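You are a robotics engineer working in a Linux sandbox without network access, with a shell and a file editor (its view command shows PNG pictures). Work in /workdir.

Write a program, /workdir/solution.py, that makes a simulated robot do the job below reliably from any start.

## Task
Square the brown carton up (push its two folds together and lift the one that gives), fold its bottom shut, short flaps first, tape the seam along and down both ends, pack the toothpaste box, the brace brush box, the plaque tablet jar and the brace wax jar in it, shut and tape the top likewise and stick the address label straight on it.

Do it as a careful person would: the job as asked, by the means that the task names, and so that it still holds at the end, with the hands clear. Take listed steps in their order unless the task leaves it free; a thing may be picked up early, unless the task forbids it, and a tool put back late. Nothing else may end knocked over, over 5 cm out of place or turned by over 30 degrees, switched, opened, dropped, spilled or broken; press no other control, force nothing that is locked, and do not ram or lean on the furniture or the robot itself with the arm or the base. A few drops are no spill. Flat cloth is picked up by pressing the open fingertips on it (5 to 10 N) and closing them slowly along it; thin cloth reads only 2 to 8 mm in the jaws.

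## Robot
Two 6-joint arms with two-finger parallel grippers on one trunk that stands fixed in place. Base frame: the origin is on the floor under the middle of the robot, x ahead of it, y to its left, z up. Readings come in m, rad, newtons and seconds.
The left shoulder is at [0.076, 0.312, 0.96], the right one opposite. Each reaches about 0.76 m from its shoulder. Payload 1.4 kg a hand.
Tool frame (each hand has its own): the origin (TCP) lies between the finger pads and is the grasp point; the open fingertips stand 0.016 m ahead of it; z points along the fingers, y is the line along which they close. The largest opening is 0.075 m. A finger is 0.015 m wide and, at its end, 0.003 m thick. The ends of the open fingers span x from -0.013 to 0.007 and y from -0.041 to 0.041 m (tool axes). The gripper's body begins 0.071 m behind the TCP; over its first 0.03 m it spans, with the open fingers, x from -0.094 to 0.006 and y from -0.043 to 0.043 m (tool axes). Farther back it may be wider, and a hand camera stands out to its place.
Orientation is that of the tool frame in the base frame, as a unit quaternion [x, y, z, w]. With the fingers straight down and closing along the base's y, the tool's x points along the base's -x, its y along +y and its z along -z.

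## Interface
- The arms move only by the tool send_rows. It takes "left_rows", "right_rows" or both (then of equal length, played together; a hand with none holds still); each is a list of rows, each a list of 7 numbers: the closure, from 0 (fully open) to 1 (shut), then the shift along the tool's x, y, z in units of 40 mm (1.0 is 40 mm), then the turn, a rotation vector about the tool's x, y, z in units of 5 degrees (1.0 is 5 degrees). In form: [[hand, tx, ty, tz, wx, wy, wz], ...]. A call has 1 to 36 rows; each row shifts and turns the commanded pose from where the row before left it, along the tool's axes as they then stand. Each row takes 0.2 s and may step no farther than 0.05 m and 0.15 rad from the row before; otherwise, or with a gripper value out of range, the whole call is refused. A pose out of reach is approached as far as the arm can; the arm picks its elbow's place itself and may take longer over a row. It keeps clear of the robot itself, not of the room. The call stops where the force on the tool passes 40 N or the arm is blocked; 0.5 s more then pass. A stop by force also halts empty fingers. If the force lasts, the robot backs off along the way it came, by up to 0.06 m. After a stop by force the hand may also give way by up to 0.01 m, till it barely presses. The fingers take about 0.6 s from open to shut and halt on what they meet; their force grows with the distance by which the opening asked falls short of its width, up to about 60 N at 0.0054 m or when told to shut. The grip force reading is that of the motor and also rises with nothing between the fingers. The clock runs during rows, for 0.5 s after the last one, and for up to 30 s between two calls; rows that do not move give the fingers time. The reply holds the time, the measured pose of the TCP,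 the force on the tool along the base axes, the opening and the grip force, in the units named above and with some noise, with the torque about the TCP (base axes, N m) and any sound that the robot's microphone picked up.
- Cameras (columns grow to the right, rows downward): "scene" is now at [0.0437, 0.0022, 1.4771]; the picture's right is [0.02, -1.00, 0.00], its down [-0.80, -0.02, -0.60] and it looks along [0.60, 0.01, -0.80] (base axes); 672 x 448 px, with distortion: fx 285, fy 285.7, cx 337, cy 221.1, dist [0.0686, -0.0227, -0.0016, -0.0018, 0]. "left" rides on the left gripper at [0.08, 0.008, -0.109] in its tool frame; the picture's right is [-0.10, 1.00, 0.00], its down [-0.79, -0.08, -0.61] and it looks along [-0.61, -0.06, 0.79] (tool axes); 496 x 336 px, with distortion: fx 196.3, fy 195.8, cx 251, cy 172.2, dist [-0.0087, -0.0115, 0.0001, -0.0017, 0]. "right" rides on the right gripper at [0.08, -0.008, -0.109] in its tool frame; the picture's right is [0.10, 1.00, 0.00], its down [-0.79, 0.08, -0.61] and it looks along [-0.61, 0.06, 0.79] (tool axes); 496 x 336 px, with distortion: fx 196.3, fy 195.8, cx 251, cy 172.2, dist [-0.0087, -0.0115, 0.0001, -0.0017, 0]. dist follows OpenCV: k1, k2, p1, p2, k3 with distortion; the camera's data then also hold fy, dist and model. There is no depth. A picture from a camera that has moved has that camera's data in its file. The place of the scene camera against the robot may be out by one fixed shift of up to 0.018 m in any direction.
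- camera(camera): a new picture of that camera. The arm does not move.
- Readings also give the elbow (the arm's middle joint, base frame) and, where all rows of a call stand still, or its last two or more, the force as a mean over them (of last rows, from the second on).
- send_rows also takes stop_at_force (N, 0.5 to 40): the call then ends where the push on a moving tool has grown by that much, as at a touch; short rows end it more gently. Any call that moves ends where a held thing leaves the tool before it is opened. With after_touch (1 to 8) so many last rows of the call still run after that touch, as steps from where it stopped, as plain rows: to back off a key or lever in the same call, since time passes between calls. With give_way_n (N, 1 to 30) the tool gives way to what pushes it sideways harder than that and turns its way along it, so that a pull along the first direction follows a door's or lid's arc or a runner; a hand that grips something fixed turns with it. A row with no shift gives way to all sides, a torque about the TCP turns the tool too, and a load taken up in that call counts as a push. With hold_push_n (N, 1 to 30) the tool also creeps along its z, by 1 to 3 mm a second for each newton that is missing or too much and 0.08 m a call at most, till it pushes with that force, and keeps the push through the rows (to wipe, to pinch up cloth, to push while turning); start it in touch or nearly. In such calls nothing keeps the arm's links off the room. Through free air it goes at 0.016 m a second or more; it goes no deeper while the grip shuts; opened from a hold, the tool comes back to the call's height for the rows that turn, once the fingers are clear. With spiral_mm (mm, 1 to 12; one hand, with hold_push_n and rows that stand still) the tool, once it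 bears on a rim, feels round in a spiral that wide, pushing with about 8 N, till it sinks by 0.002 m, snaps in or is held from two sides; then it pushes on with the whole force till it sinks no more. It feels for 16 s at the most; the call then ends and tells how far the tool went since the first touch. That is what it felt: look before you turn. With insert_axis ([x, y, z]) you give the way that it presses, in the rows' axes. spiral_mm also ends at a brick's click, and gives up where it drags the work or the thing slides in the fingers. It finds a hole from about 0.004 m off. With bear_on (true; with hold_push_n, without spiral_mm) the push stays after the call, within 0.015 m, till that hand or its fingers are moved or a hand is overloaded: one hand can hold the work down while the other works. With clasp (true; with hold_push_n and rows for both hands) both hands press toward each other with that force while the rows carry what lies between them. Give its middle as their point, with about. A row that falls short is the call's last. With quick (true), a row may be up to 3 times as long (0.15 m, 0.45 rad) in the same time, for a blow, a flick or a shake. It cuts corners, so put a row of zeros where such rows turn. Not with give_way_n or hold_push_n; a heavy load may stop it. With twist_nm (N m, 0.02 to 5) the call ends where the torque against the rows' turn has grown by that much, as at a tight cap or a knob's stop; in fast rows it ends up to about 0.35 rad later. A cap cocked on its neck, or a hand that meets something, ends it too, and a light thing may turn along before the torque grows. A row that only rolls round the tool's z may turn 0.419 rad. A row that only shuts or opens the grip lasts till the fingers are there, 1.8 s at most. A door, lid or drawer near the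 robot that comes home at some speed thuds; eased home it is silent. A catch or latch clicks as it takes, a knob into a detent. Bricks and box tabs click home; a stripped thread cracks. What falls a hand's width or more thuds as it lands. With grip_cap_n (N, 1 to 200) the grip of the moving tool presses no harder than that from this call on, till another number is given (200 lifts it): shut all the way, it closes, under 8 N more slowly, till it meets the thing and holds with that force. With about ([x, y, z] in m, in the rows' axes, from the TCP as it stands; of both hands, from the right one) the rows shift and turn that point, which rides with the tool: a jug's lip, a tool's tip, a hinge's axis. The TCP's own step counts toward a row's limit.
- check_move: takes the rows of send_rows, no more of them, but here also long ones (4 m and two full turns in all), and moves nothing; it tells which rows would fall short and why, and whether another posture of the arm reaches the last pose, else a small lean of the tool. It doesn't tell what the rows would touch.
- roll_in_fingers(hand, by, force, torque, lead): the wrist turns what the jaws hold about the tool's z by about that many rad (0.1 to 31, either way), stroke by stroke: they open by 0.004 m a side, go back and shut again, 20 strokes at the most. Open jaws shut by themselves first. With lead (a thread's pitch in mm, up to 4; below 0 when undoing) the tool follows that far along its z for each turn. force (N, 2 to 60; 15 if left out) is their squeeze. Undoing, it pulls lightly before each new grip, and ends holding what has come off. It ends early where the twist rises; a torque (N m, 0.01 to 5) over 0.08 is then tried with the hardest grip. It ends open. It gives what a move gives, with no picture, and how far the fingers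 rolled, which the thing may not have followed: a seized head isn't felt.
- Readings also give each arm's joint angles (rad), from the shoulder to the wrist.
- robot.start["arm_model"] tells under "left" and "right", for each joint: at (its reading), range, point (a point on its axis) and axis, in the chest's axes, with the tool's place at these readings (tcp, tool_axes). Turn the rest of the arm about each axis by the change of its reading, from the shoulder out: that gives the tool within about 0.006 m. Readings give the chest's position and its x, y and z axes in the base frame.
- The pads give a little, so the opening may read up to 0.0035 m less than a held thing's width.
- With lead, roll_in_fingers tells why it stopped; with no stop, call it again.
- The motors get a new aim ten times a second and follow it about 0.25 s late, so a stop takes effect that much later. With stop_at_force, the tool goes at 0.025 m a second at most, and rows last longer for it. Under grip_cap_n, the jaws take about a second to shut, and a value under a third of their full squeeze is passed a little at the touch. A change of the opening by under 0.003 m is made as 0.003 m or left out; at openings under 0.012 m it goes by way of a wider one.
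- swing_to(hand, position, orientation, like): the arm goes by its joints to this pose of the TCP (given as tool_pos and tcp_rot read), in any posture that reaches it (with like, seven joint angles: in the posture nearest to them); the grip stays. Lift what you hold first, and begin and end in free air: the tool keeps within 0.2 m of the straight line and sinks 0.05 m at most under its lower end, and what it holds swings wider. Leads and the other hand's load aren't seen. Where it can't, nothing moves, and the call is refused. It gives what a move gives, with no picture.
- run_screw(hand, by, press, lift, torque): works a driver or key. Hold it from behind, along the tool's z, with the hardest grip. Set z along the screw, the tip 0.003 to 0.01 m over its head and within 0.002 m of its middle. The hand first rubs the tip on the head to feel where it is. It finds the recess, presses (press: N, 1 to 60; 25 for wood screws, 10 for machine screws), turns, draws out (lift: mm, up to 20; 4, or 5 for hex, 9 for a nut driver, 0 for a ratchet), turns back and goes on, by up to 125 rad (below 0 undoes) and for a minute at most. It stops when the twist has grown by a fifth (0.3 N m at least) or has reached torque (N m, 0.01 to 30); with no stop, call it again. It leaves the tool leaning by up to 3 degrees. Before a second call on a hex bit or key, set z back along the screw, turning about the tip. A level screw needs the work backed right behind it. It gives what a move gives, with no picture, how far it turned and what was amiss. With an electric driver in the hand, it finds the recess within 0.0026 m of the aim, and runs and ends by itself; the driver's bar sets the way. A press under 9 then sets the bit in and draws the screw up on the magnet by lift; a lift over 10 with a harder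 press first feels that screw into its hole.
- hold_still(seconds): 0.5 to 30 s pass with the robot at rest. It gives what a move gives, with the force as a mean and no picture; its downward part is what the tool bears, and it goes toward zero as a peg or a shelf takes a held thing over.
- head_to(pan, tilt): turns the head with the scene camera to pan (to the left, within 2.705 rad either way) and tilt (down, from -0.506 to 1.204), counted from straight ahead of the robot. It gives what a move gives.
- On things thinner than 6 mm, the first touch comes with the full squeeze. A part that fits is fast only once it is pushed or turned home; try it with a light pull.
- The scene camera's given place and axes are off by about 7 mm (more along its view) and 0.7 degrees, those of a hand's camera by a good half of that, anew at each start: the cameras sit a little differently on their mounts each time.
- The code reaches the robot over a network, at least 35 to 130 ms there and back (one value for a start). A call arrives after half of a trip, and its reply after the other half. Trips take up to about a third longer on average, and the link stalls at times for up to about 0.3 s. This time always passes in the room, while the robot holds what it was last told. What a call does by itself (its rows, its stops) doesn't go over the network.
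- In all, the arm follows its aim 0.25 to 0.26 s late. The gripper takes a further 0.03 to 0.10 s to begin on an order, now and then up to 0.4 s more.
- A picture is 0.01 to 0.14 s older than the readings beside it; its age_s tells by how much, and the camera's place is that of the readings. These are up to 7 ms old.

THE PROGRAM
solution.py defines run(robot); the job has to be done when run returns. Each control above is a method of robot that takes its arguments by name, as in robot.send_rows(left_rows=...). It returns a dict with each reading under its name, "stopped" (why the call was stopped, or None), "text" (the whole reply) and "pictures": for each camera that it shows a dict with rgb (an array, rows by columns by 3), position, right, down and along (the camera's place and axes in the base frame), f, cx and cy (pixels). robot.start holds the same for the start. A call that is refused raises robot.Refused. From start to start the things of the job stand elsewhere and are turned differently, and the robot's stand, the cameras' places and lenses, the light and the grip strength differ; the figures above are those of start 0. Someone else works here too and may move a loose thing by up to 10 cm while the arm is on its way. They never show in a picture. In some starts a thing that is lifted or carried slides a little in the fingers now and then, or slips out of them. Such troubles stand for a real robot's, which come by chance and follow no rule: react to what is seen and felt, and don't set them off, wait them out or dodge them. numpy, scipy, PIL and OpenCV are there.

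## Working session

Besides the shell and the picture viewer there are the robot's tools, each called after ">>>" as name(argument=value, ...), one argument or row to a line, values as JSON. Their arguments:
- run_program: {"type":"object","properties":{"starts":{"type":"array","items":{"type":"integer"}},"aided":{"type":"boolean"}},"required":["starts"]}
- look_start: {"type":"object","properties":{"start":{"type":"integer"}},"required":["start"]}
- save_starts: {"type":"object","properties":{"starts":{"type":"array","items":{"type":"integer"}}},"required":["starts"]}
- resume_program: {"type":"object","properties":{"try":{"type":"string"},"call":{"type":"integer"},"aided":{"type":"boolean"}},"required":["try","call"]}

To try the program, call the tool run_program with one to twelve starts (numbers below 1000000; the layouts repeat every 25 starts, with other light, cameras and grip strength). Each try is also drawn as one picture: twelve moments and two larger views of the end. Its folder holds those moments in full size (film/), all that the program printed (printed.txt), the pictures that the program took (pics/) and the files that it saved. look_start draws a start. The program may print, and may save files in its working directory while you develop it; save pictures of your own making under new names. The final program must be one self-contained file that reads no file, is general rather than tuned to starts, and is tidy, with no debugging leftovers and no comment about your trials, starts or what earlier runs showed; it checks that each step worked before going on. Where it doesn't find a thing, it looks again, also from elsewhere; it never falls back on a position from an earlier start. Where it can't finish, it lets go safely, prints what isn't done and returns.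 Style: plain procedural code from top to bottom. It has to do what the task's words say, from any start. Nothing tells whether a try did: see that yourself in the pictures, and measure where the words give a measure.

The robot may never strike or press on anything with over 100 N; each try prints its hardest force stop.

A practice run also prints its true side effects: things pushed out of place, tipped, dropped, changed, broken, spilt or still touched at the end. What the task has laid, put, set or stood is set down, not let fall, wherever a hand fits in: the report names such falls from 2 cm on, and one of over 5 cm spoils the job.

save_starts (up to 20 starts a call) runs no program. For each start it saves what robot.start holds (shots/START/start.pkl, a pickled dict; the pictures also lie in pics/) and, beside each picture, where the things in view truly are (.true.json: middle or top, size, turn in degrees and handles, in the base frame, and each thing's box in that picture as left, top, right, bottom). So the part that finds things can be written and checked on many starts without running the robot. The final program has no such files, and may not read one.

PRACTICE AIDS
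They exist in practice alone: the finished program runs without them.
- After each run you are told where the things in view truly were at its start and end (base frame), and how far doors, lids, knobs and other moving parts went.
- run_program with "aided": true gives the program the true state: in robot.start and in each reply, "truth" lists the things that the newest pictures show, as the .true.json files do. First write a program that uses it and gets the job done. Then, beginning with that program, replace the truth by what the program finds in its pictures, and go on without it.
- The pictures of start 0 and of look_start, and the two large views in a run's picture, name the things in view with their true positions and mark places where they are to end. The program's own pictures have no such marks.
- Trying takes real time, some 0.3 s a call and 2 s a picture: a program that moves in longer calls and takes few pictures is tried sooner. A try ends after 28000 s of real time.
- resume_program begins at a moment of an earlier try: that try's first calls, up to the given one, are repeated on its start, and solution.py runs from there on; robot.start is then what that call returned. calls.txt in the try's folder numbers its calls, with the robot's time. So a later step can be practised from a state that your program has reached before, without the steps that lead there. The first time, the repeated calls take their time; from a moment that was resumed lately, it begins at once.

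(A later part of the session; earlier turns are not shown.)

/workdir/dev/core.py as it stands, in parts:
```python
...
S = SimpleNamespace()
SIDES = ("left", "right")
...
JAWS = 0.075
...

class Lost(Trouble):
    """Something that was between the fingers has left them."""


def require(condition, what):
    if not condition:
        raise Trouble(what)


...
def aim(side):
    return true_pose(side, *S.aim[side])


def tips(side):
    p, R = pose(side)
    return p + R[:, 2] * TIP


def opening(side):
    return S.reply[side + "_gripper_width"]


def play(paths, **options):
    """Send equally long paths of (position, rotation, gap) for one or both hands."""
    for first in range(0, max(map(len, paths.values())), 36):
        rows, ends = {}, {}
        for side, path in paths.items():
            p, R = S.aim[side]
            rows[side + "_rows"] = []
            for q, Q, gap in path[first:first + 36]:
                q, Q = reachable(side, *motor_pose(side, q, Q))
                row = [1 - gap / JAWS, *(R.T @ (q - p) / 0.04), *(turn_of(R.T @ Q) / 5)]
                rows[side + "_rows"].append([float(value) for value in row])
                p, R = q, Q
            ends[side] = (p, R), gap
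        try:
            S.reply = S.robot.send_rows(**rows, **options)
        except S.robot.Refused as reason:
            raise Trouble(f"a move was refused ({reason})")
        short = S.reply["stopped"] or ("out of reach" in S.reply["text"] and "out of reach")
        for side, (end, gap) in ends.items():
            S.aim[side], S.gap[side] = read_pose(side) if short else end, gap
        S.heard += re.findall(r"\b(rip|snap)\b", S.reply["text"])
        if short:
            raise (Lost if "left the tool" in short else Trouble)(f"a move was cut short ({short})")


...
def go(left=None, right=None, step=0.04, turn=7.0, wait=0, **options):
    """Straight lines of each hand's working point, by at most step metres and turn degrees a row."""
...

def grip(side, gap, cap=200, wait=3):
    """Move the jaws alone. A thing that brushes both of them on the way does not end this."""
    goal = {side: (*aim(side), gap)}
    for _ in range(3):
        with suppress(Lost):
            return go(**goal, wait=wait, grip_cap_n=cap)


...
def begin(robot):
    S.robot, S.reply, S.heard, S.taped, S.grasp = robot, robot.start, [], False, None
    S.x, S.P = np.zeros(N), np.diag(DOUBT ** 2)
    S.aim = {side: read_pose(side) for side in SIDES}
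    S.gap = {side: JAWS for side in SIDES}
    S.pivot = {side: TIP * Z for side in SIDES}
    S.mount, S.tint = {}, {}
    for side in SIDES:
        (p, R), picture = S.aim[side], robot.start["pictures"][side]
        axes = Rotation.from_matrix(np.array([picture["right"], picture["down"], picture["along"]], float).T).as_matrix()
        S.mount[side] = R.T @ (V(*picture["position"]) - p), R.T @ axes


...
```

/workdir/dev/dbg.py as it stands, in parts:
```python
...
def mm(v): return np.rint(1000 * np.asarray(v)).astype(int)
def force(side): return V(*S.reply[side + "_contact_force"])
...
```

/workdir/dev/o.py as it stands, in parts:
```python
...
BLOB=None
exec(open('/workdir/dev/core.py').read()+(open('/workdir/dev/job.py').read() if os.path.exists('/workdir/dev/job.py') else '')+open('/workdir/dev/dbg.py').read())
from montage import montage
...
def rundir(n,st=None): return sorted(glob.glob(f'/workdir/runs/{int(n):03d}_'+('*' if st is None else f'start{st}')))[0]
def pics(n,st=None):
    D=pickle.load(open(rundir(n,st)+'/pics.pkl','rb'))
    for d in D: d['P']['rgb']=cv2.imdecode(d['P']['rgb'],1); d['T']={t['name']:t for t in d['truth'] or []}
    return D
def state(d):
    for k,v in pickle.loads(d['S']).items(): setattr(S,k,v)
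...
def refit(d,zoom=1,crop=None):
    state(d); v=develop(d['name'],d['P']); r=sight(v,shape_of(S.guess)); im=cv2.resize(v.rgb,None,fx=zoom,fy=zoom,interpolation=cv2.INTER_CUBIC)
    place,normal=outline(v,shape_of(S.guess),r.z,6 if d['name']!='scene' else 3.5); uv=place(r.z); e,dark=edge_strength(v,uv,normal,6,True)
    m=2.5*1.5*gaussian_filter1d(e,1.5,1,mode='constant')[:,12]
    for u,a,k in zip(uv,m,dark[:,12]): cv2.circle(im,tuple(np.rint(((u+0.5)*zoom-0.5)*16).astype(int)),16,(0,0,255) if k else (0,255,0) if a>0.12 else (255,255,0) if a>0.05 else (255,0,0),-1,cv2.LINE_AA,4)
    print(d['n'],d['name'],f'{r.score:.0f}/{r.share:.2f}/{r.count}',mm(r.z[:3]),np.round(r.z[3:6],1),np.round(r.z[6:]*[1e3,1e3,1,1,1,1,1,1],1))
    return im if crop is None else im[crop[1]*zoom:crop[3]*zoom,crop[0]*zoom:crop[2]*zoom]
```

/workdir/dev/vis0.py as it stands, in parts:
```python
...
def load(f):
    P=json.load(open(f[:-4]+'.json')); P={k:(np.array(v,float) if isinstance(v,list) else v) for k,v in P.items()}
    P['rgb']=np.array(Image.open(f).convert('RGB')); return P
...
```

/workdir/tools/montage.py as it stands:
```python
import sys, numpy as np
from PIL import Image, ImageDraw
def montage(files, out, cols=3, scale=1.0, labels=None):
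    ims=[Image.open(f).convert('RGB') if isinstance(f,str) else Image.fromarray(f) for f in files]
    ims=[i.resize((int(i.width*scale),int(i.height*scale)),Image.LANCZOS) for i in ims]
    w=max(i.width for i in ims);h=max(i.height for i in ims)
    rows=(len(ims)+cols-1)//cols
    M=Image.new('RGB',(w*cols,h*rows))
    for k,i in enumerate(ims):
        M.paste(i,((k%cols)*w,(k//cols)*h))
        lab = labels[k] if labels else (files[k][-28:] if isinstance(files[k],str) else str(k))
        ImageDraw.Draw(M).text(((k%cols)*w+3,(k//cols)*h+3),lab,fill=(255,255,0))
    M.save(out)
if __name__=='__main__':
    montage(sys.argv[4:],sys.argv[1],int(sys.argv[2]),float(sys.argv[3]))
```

```bash
cd /workdir; grep -v "sight\|bend" runs/087_start0/log.txt | cut -c1-170; echo; grep -v "sight\|bend" runs/087_start2/log.txt | tail -16 | cut -c1-170; echo; grep -v "sight\|bend" runs/087_start4/log.txt | tail -32| cut -c1-170
```

```text
[3]   scene ['43/53', '46/55', '46/55', '46/55', '40/49'] 0.71
[17] MARK cal [489  14] yaw 4.2 skew 178.0 [0 0 0 0] err [2 3 0]  |[487  11 742] -85 0
[30]   scene ['46/55', '45/54', '44/53', '44/53', '39/48'] 0.69
[40]   scene ['42/52', '44/53', '44/53', '43/52', '41/50'] 0.59
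[40] MARK room [423   4] yaw 5.4 skew 178.1 [0 0 0 0] err [-2  5  0]  |[424   0 742] -84 0
[46] table [-36 114   1] [ -36 -266    2] [ 0  1 18] [-2  0  4] LW=2 |[424   0 742] -84 0
[49] 2 [-36 113   2] [ -34 -237    1] [ 0  5 18] [ 2 -5  1] LW=2 |[428  12 742] -86 0
[52] 10 [ 2  7 21] [-1 13 20] [  1 -17   1] LW=10 |[429  13 742] -85 0
[54] 20 [ 3 13 45] [-1 12 18] [  2 -15   2] LW=20 |[429  13 742] -85 0
[56] 97 [  2 144 133] [ 0  6 12] [ 1 -7 15] LW=93 |[428  10 743] -86 1
[58] free [  3 160 131] [ 0 -1 -1] [ 1 -1  8] LW=99 |[427  10 742] -85 0
[60] 139 [  0 237  94] [-1  0  0] [-2 -4 10] LW=135 |[427  11 742] -85 0
[63]   scene ['39/61', '38/60', '35/56', '30/51', '34/56'] 0.73
[63]   felt 135 -2 [427  11 740] 98
[67] MARK square [427  13] yaw 4.1 skew 99.3 [-2  0 -4 -1] err [0 3 0] LW=80 |[427  11 742] -85 0
[73] pinched 0.0065 [ 1 -1  1] [0 0 0] BBF=-14 LW=75 |[424  17 745] -87 4
[75] hang [-4  1 -3] [1 0 1] BBF=-5 LW=71 |[335  26 871] -79 92
[77] down [1 0 6] [0 1 1] BTF=2 LW=71 |[341  25 862] -79 90
[81]   scene ['46/74', '45/74', '36/63', '36/65', '8/37'] 0.69
[85] MARK stand [413  16] yaw 10.7 skew 108.1 [-5  0  3  0] err [1 0 0] BBF=-3 LW=71 |[341  25 861] -79 90
[116] broken [-1  1 -1] [-2 -1  0] BBF=-3 LBF=29 LW=86 RBF=21 |[346  -1 861] -71 90
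[120] 120 [118, 118] [-2  0  2] [-1  1  3] BBF=-4 LBF=118 LW=87 RBF=113 |[350  -3 861] -71 90
[122] 168 [168, 173] [ 0 -6  3] [-3  6  1] BBF=-4 LBF=163 LW=87 RBF=164 |[350  -3 861] -71 90
[125]   scene ['35/56', '34/56', '32/53', '36/57', '36/57'] 0.59
[125] MARK short [420  18] yaw 18.3 skew 92.7 [-7 93  0 89] err [1 0 0] LBF=98 LW=87 |[350  -2 861] -71 90
[136]   scene ['51/76', '48/73', '53/78', '48/73', '50/75'] 0.57
[136] MARK turn [460  -9] yaw 53.8 skew 92.5 [-6 93  2 92] err [2 0 0]  |[413 -65 861] -36 90
[151] near down [-2  1 -1] [1 0 7] BBF=-3 FBF=90 FTF=5 LBF=94 LW=87 RBF=95 |[403 -73 861] -36 90
[154] cradle [-63   6 154] [-1  0  0] [-2  0 14] BBF=-3 FBF=90 FTF=-3 LBF=93 LW=87 RBF=93 |[411 -66 861] -36 90
[165] far down 90 [-2 -2 11] [-1  0 10] BBF=90 BTF=9 FBF=90 FTF=-5 LBF=93 LW=87 RBF=91 |[412 -64 861] -36 90
[168]   scene ['42/67', '42/66', '39/64', '41/65', '41/66'] 0.60
[168] MARK long [456 -13] yaw 54.2 skew 91.8 [49 90 53 89] err [4 0 0]  |[408 -70 861] -36 90
[174] !! stopped in row 4 (right hand): the held thing left the tool; the commanded pose is now the measured one stopped in row 4 (right hand): the held thing left the to
[174] FAILED Lost('a move was cut short (stopped in row 4 (right hand): the held thing left the tool; the commanded pose is now the measured one)') ['main:1540', 'tape:11

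[30]   scene ['51/59', '51/59', '50/57', '49/57', '48/55'] 0.68
[40]   scene ['49/57', '50/59', '51/59', '47/55', '48/56'] 0.69
[51]   scene ['50/58', '51/60', '49/57', '51/59', '48/56'] 0.66
[51] MARK room [401  -7] yaw 5.4 skew 178.0 [0 0 0 0] err [-8 -2 -1]  |[408  -5 742] -84 0
[57] table [-36 113  -1] [ -36 -265    2] [-1  0 16] [0 0 2] LW=2 |[408  -5 742] -84 0
[60] 2 [-37 111  -1] [ -34 -239    2] [-1  4 17] [-2 -6  2] LW=2 |[410   3 742] -86 0
[63] 10 [-1  8 21] [-1 13 18] [  2 -16   1] LW=10 |[411   6 742] -85 0
[65] 20 [ 0 14 45] [ 0 10 17] [  0 -14   2] LW=20 |[411   6 742] -85 0
[67] 97 [  2 146 135] [-1  6 10] [ 1 -7 15] LW=93 |[411   3 743] -86 1
[69] free [  2 160 134] [0 0 0] [0 0 8] LW=99 |[411   3 742] -86 0
[71] 139 [ -2 240  96] [ 0 -1 -1] [-1 -5 11] LW=135 |[411   4 742] -85 0
[74]   scene ['46/64', '41/61', '42/62', '41/62', '34/54'] 0.71
[74]   felt 134 3 [403  -5 740] 95
[78] MARK square [403  -4] yaw 4.2 skew 96.4 [-1 -2  0 -2] err [-8 -5  0] LW=81 |[411   4 742] -86 0
[82] !! stopped in row 5 (left hand): the held thing left the tool; the commanded pose is now the measured one stopped in row 5 (left hand): the held thing left the tool;
[82] FAILED Lost('a move was cut short (stopped in row 5 (left hand): the held thing left the tool; the commanded pose is now the measured one)') ['main:1538', 'stand_up:

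[75] hang [-1  2 -3] [1 2 0] BBF=-14 LW=72 |[350  73 860] -80 89
[77] down [ 3 -1  4] [1 2 1] LW=72 |[374  57 862] -80 90
[81]   scene ['27/56', '25/54', '22/51', '25/54', '26/55'] 0.58
[85] MARK stand [438  47] yaw 11.6 skew 107.3 [-12  -1   3   1] err [-6  1  0] BBF=-10 LW=72 |[373  54 861] -79 90
[116] broken [-1  1 -1] [-2 -2 -1] BBF=-10 LBF=28 LW=87 RBF=26 |[382  26 861] -71 90
[120] 120 [116, 115] [ 0 -1  3] [-2  0  3] BBF=-10 LBF=114 LW=87 RBF=110 |[385  25 861] -70 90
[122] 168 [169, 176] [ 1 -5  2] [-5  4  0] BBF=-10 LBF=163 LW=88 RBF=164 |[385  26 861] -71 90
[125]   scene ['39/55', '36/53', '40/57', '42/58', '41/58'] 0.65
[125] MARK short [446  48] yaw 19.9 skew 92.9 [-12  86   1  88] err [-9  1  0] LBF=91 LW=87 |[385  26 861] -71 90
[136]   scene ['58/81', '56/79', '58/80', '56/78', '50/72'] 0.57
[136] MARK turn [460  19] yaw 53.4 skew 92.3 [-13  87   3  88] err [-8  1  0] LBF=91 LW=87 |[422 -38 861] -37 90
[151] near down [0 0 0] [0 1 7] BBF=-7 FBF=90 FTF=4 LBF=91 LW=87 RBF=90 |[406 -54 861] -37 90
[154] cradle [-64   7 153] [-1  1 -1] [-3 -1 13] BBF=-8 FBF=90 LBF=91 LW=87 RBF=90 |[415 -47 861] -37 90
[165] far down 91 [-3 -2 11] [ 1  1 10] BBF=90 BTF=8 FBF=90 FTF=-3 LBF=91 LW=87 RBF=90 |[417 -45 861] -37 90
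[168]   scene ['50/68', '49/67', '51/69', '39/57', '50/68'] 0.56
[168] MARK long [455  11] yaw 53.6 skew 91.5 [49 89 54 88] err [-5  2  0] LBF=91 LW=87 |[415 -47 861] -37 90
[179] park [ 400 -325  740] 63
[194] straddle [ 1 70 -2] [ 0  1 15] [ 0  0 -4] BBF=90 FBF=90 LBF=91 LW=87 RBF=90 |[414 -48 862] -37 90
[196] press [  -1 -111  -53] r [-2  0 19] [ 4 -4 -3] BBF=90 FBF=90 LBF=91 LW=87 RBF=90 |[411 -46 863] -37 90
[198] up [  -4 -101  -14] rr [-4  2 19] [ 2 -3 -4] BBF=90 FBF=90 LBF=91 LW=87 RBF=90 |[405 -41 866] -37 89
[201] land [ -2 -96   6] rrr [ 2  0 15] [-3  0  0] BBF=90 FBF=90 FTF=2 LBF=91 LW=87 RBF=90 |[414 -49 861] -37 90
[203] mid [  0 -18   7] rrrrr [ 2  0 16] [ 1 -1  2] BBF=90 FBF=90 FTF=2 LBF=91 LW=87 RBF=90 |[414 -49 861] -37 90
[208] late [-4 78  9] rrrrrrrrrrr [-1 -1  0] [ 0 -1  1] BBF=90 FBF=90 FTF=2 LBF=91 LW=87 RBF=90 |[411 -47 863] -37 90
[211] hold [52 23 -2] [ 0  1 14] [0 0 2] BBF=90 FBF=90 FTF=2 LBF=91 LW=87 RBF=90 |[414 -49 861] -37 90
[213] end [-2 97  9] rrrrrrrrrrrr [ 0  0 13] [ 0 -2  2] BBF=90 FBF=90 LBF=91 LW=87 RBF=90 |[414 -49 861] -37 90
[215] edge [  0 121  -9] rrrrrrrrrrrr [ 0  0 14] [ 0  0 -4] BBF=90 FBF=90 LBF=91 LW=87 RBF=90 |[414 -49 861] -37 90
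[217] down [ -4 107 -55] rrrrrrrrrrrrrrr [ 0 -1 14] [-5  3 -3] BBF=90 FBF=90 LBF=91 LW=87 RBF=90 |[414 -49 861] -37 90
[219] cut 42 [ -4 108 -56] rrrrrrrrrrrrrrr [ 0  0 15] [-2  1 -4] BBF=90 FBF=90 LBF=91 LW=87 RBF=90 |[414 -49 861] -37 90
[221] cut 32 [ -2 111 -55] rrrrrrrrrrrrrrrs [ 0  0 14] [-2  2 -4] BBF=90 FBF=90 FTF=2 LBF=91 LW=87 RBF=90 |[414 -49 861] -37 90
[223] off [ -2 141 -58] rrrrrrrrrrrrrrrs [ 0  1 14] [ 0  0 -4] BBF=90 FBF=90 LBF=91 LW=87 RBF=90 |[414 -49 861] -37 90
[233]   scene ['19/39', '12/32', '18/39', '19/39', '19/38'] 0.39
[233] FAILED Trouble('the carton is not to be seen as it should be') ['main:1540', 'tape:1196', 'find_carton:601', 'require:34']
```

```bash
cd /workdir && grep "bend" runs/087_start0/log.txt | cut -c1-150; echo; grep "bend" runs/087_start4/log.txt | cut -c1-150; tail -8 runs/087_start0/calls.txt | cut -c1-250; cat > tmp/a3.py <<'E'
exec(open('/workdir/dev/o.py').read())
D=pics(87,0); SN=pickle.load(open(rundir(87,0)+'/snap.pkl','rb'))
for n in range(169,175):
    state(dict(S=SN[n])); print(n, mm(tips('right')), np.rint(force('right')), opening('right'), S.reply['right_grip_force'], mm(S.gun.c), S.gun.yaw)
a=[d for d in D if d['name']=='right'][-1]; print(a['T'].get('red tape gun'))
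D=pics(87,4); d=D[-1]; im=refit(d,3,(250,120,470,300))
montage([a['P']['rgb'],im],'/workdir/tmp/m.png',2,1)
E
python3 tmp/a3.py
```

```text
[90] bend 3 6.0 18 [  8 -64 227] [-15  72 203] [-1  3  0] [ 1 -4  0] BBF=-3 LBF=5 LW=94 RBF=13 |[343  -3 861] -80 90
[92] bend 3 6.0 31 [ 11 -52 222] [-15  73 203] [ 0  3 -1] [ 0 -5  4] BBF=-3 LBF=6 LW=94 RBF=26 |[346  -2 862] -79 90
[94] bend 3 5.2 41 [ 19 -44 218] [-15  75 203] [1 2 0] [ 0 -2  3] BBF=-3 LBF=6 LW=91 RBF=34 |[349   1 861] -77 90
[96] bend 3 4.5 49 [ 26 -44 209] [-16  78 202] [-2  3  0] [ 1 -3  4] BBF=-3 LBF=4 LW=90 RBF=38 |[349   3 861] -76 90
[98] bend 3 4.0 52 [ 29 -42 207] [-16  79 202] [-1  3  0] [-2 -4  4] BBF=-3 LBF=4 LW=89 RBF=39 |[349   5 861] -75 90
[100] bend 3 4.9 59 [ 30 -39 203] [-16  79 202] [0 2 0] [ 0 -2  7] BBF=-3 BTF=3 LBF=4 LW=89 RBF=47 |[350   5 861] -75 90
[104] bend 1 6.0 19 [-21  64 233] [ 18 -61 196] [1 2 2] [ 0 -5  0] BBF=-3 LBF=14 LW=87 RBF=27 |[349   1 861] -73 90
[106] bend 1 6.0 33 [-23  50 227] [ 18 -62 196] [-1  4  1] [ 1 -3  1] BBF=-3 LBF=29 LW=87 RBF=28 |[348   0 861] -72 90
[108] bend 1 5.1 43 [-24  41 222] [ 18 -62 195] [0 3 4] [ 1 -3  0] BBF=-3 LBF=39 LW=87 RBF=28 |[347  -1 861] -71 90
[110] bend 1 4.4 51 [-24  35 216] [ 18 -63 196] [-1  3  3] [-1 -2 -1] BBF=-3 LBF=48 LW=87 RBF=25 |[346  -1 861] -71 90
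[112] bend 1 3.9 57 [-25  31 211] [ 18 -65 196] [0 2 5] [ 0 -1  1] BBF=-3 LBF=54 LW=87 RBF=24 |[346  -1 861] -71 90
[114] bend 1 4.9 63 [-24  28 206] [ 18 -65 196] [2 1 5] [ 0 -1  1] BBF=-3 LBF=61 LW=86 RBF=24 |[346  -1 861] -71 90
[141] bend 2 8.0 16 [-56   1 237] [ 45   4 194] [4 5 2] [-4 -5  1] FBF=21 LBF=95 LW=87 RBF=95 |[406 -69 861] -36 90
[143] bend 2 8.0 30 [-41   2 229] [ 44   3 194] [4 4 0] [-2 -4  4] FBF=35 LBF=95 LW=87 RBF=95 |[406 -70 861] -36 90
[145] bend 2 7.1 43 [-31   2 219] [ 44   3 194] [ 2  4 -1] [-1 -3  3] FBF=48 LBF=94 LW=87 RBF=95 |[406 -70 861] -36 90
[147] bend 2 5.9 54 [-24   2 210] [ 45   3 193] [2 2 0] [-2 -1  3] FBF=58 FTF=2 LBF=94 LW=87 RBF=95 |[406 -70 861] -36 90
[149] bend 2 5.2 65 [-18   2 200] [ 46   3 193] [ 0  1 -1] [-1 -2  5] FBF=66 FTF=2 LBF=94 LW=87 RBF=95 |[406 -70 861] -36 90
[157] bend 0 8.0 18 [ 35  -1 225] [-59   7 156] [4 6 1] [-6 -6 14] BBF=17 FBF=90 FTF=-3 LBF=93 LW=87 RBF=93 |[411 -66 861] -36 90
[159] bend 0 8.0 36 [ 21  -1 219] [-59   7 155] [6 5 4] [-6 -6 15] BBF=36 FBF=90 FTF=-3 LBF=93 LW=87 RBF=93 |[411 -66 861] -36 90
[161] bend 0 6.5 51 [ 11  -1 209] [-60   8 155] [2 3 5] [-4 -5 14] BBF=51 FBF=90 FTF=-3 LBF=93 LW=87 RBF=92 |[411 -66 861] -36 90
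[163] bend 0 5.2 61 [  7  -1 201] [-61   7 154] [2 2 5] [-3 -4 15] BBF=61 FBF=90 FTF=-3 LBF=93 LW=87 RBF=91 |[411 -66 861] -36 90

[90] bend 3 6.0 20 [  7 -61 229] [-13  73 203] [-1  4 -1] [ 0 -5 -1] BBF=-10 LBF=6 LW=96 RBF=13 |[377  29 862] -81 90
[92] bend 3 6.0 33 [ 11 -48 224] [-13  74 202] [ 0  3 -1] [ 0 -4  3] BBF=-10 LBF=6 LW=96 RBF=26 |[379  29 862] -80 90
[94] bend 3 5.1 43 [ 18 -42 216] [-13  76 203] [1 2 0] [-1 -3  2] BBF=-10 LBF=6 LW=94 RBF=34 |[381  31 861] -79 90
[96] bend 3 4.4 49 [ 25 -41 212] [-13  78 202] [-2  1  0] [ 1 -2  3] BBF=-10 LBF=5 LW=92 RBF=38 |[382  34 861] -77 90
[98] bend 3 5.0 55 [ 26 -38 206] [-14  78 202] [0 2 0] [ 1 -2  5] BBF=-10 LBF=5 LW=92 RBF=44 |[382  34 861] -77 90
[100] bend 3 5.9 66 [ 26 -33 198] [-14  78 202] [ 0  1 -1] [ 0 -1  5] BBF=-10 BTF=3 LBF=4 LW=92 RBF=57 |[382  34 861] -77 90
[104] bend 1 6.0 20 [-19  62 232] [ 17 -56 200] [-2  2  0] [ 0 -4  0] BBF=-10 LBF=12 LW=89 RBF=38 |[384  28 862] -74 90
[106] bend 1 6.0 32 [-22  50 228] [ 17 -57 200] [-1  4  4] [ 0 -3  0] BBF=-10 LBF=24 LW=89 RBF=39 |[383  26 861] -73 90
[108] bend 1 5.1 41 [-22  42 223] [ 17 -58 200] [0 4 3] [-2 -3  0] BBF=-10 LBF=33 LW=89 RBF=37 |[383  26 861] -73 90
[110] bend 1 4.5 48 [-23  36 219] [ 18 -60 200] [0 0 5] [1 0 2] BBF=-10 LBF=41 LW=89 RBF=35 |[382  26 861] -72 90
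[112] bend 1 5.0 56 [-24  30 213] [ 19 -60 200] [0 2 4] [-1 -2  0] BBF=-10 LBF=50 LW=88 RBF=35 |[382  26 861] -72 90
[114] bend 1 4.9 65 [-25  25 205] [ 20 -63 200] [1 0 5] [-3 -2 -1] BBF=-10 LBF=60 LW=87 RBF=31 |[382  26 862] -71 90
[141] bend 2 8.0 15 [-56   1 239] [ 41   0 196] [6 4 2] [-2 -3  2] FBF=21 LBF=91 LW=87 RBF=90 |[414 -45 861] -37 90
[143] bend 2 8.0 28 [-43   1 231] [ 41   1 196] [3 4 1] [-3 -3  3] FBF=34 LBF=91 LW=87 RBF=90 |[414 -46 861] -37 90
[145] bend 2 7.3 39 [-33   1 222] [ 41   1 196] [2 3 0] [-1 -4  4] FBF=45 LBF=91 LW=87 RBF=90 |[414 -46 861] -37 90
[147] bend 2 6.2 50 [-26   1 214] [ 43   1 195] [0 3 0] [-3 -2  3] FBF=54 LBF=91 LW=87 RBF=90 |[414 -46 861] -37 90
[149] bend 2 5.2 60 [-21   1 205] [ 44   1 195] [1 1 0] [-2 -2  4] BBF=-2 FBF=62 LBF=91 LW=87 RBF=90 |[414 -46 861] -37 90
[157] bend 0 8.0 29 [ 24  -2 226] [-60   7 155] [4 4 1] [-4 -6 12] BBF=20 FBF=90 FTF=-2 LBF=91 LW=87 RBF=90 |[416 -46 861] -37 90
[159] bend 0 7.2 44 [ 12  -2 219] [-61   7 155] [2 4 4] [-5 -4 14] BBF=34 FBF=90 FTF=-2 LBF=91 LW=87 RBF=90 |[416 -46 861] -37 90
[161] bend 0 5.8 53 [  5  -2 212] [-62   7 154] [2 2 6] [-3 -4 14] BBF=45 FBF=90 FTF=-2 LBF=91 LW=87 RBF=90 |[416 -46 861] -37 90
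[163] bend 0 5.2 59 [  1  -2 207] [-62   8 153] [1 2 6] [-3 -3 13] BBF=52 FBF=90 FTF=-2 LBF=91 LW=87 RBF=90 |[416 -46 861] -37 90
167 282.0 s send_rows
168 282.0 s camera
169 284.8 s send_rows
170 284.8 s camera
171 287.1 s send_rows
172 288.8 s send_rows
173 290.7 s send_rows
174 292.0 s send_rows
169 [ 445 -336  853] [-1.  1. -1.] 0.0552 0.2 [ 433 -335  740] 0
170 [ 445 -336  853] [-1.  1. -1.] 0.0552 0.2 [ 438 -331  740] -1.7098265315130448
171 [ 450 -334  753] [-0.  1.  1.] 0.0552 0.1 [ 438 -331  740] -1.7098265315130448
172 [ 450 -333  752] [-0. -0.  0.] 0.0218 59.8 [ 438 -331  740] -1.7098265315130448
173 [ 450 -333  764] [ 2. -0. -5.] 0.0218 60.0 [ 438 -331  740] -1.7098265315130448
174 [ 473 -345  852] [-1.  0. -0.] 0.0 45.8 [ 438 -331  740] -1.7098265315130448
{'name': 'red tape gun', 'centre': [0.508, -0.314, 0.769], 'size': [0.307, 0.125, 0.058], 'yaw': -2.0, 'tilt': 0, 'foot_top_z': [0.74, 0.798], 'handles': [[0.414, -0.328, 0.769]]}
233 scene 39/0.30/79 [1 1 0] [-0. -0.  0.] [-1.5 -3.2  0.3 -0.6 -1.6  1.1  3.5  1.3]
```

View /workdir/tmp/m.png

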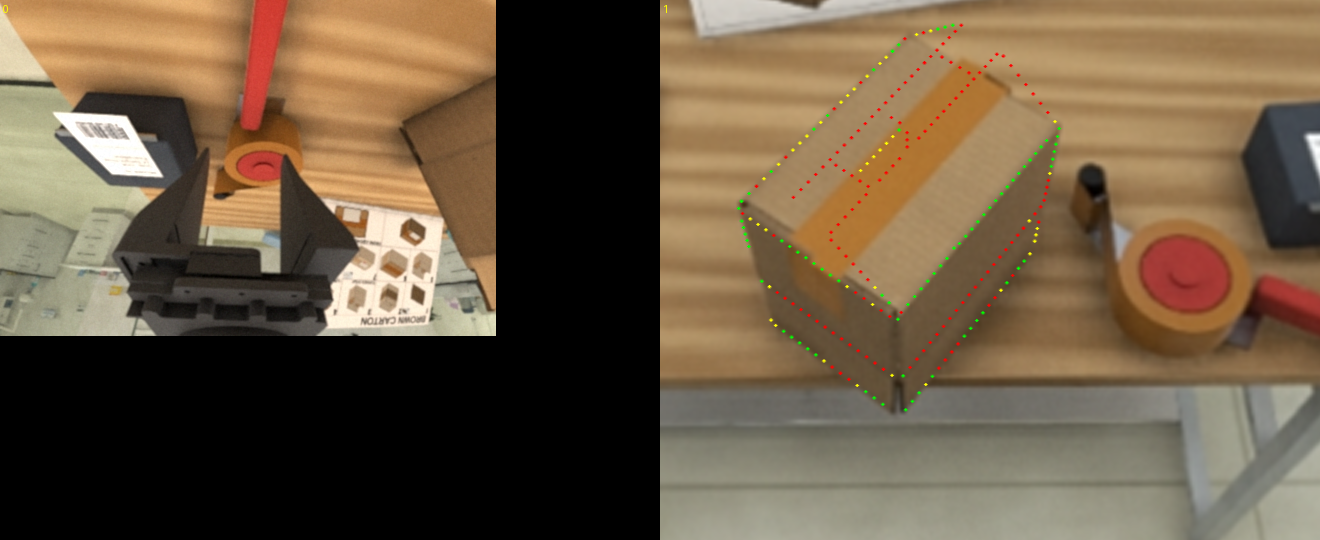

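```bash
cd /workdir && cp dev/core.py tmp/core_87.py && cp dev/job.py tmp/job_87.py && python3 - <<'E'
p='dev/core.py'; s=open(p).read()
s=s.replace('''class Lost(Trouble):
    """Something that was between the fingers has left them."""


''','')
s=s.replace('''        if short:
            raise (Lost if "left the tool" in short else Trouble)(f"a move was cut short ({short})")
''','''        emptied = re.search(r"row (\\d+) \\((\\w+) hand\\): the held thing left", short or "")
        if emptied and not S.held[emptied[2]]:
            # Empty fingers only brushed something.
            return go(**{side: path[first + int(emptied[1]) - 1:] for side, path in paths.items()}, step=0.045, turn=8, **options)
        if emptied:
            S.held[emptied[2]] = None
        require(not short, f"a move was cut short ({short})")
''')
s=s.replace('''def grip(side, gap, cap=200, wait=3):
    """Move the jaws alone. A thing that brushes both of them on the way does not end this."""
    goal = {side: (*aim(side), gap)}
    for _ in range(3):
        with suppress(Lost):
            return go(**goal, wait=wait, grip_cap_n=cap)
''','''def grip(side, gap, cap=200, wait=3, thing=None):
    """Move the jaws alone, and note what they hold from now on."""
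    S.held[side] = None
    go(**{side: (*aim(side), gap)}, wait=wait, grip_cap_n=cap)
    S.held[side] = thing
''')
s=s.replace('''    S.gap = {side: JAWS for side in SIDES}
''','''    S.gap, S.held = dict.fromkeys(SIDES, JAWS), dict.fromkeys(SIDES)
''')
s=s.replace("S.robot, S.reply, S.heard, S.taped, S.grasp = robot, robot.start, [], False, None","S.robot, S.reply, S.heard, S.taped = robot, robot.start, [], False")
open(p,'w').write(s)
E
grep -n "grip(\|S.grasp\|Lost" dev/job.py; grep -h "!!" runs/0[678]*/printed.txt runs/087*/log.txt | cut -c1-200 | sed 's/^\[[0-9]*\] //' | sort | uniq -c | sort -rn | head -20
```

```text
224:    offset, R = grasp or S.grasp
230:    (p, R), (offset, turn) = pose("right"), S.grasp
251:    grip("right", 0)
253:    S.grasp = GRASPS[way]
254:    S.pivot["right"] = S.grasp[1].T @ (ROLLER - S.grasp[0])
269:    S.gun, S.grasp, S.pivot["right"] = place, None, TIP * Z
270:    grip("right", 0.055, wait=2)
421:    grip("left", 0, cap=20); tr("pinched", opening("left"))
424:    grip("left", 0.05)
539:    grip("left", 0.015)
540:    grip("left", 0, cap=25)
543:    grip("left", 0.045, wait=3)
810:    grip("left", 0, cap=15, wait=8)
840:    grip("left", opening("left") + 0.012)
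889:    grip("right", 0, cap=20); tr("pinched", opening("right"))
920:    grip("right", 0.015)
      2 !! stopped in row 4 (right hand): the held thing left the tool; the commanded pose is now the measured one stopped in row 4 (right hand): the held thing left the tool; the commanded pose is now 
      2 !!  heard: snap
      1 !! stopped in row 5 (left hand): the held thing left the tool; the commanded pose is now the measured one stopped in row 5 (left hand): the held thing left the tool; the commanded pose is now the
      1 !!  right hand out of reach, approached as far as the arm can: row 8 (row 8: joint 6 at its end (1 is at the shoulder); short by 0.01 m and 0.07 rad)
      1 !!  right hand out of reach, approached as far as the arm can: row 2 (row 2: joint 4 at its end (1 is at the shoulder); short by 0.006 m and 0.0 rad)
      1 !!  right hand out of reach, approached as far as the arm can: row 10 (row 10: joint 3 at its end (1 is at the shoulder); short by 0.005 m and 0.0 rad)
      1 !!  heard: snap, rip
```

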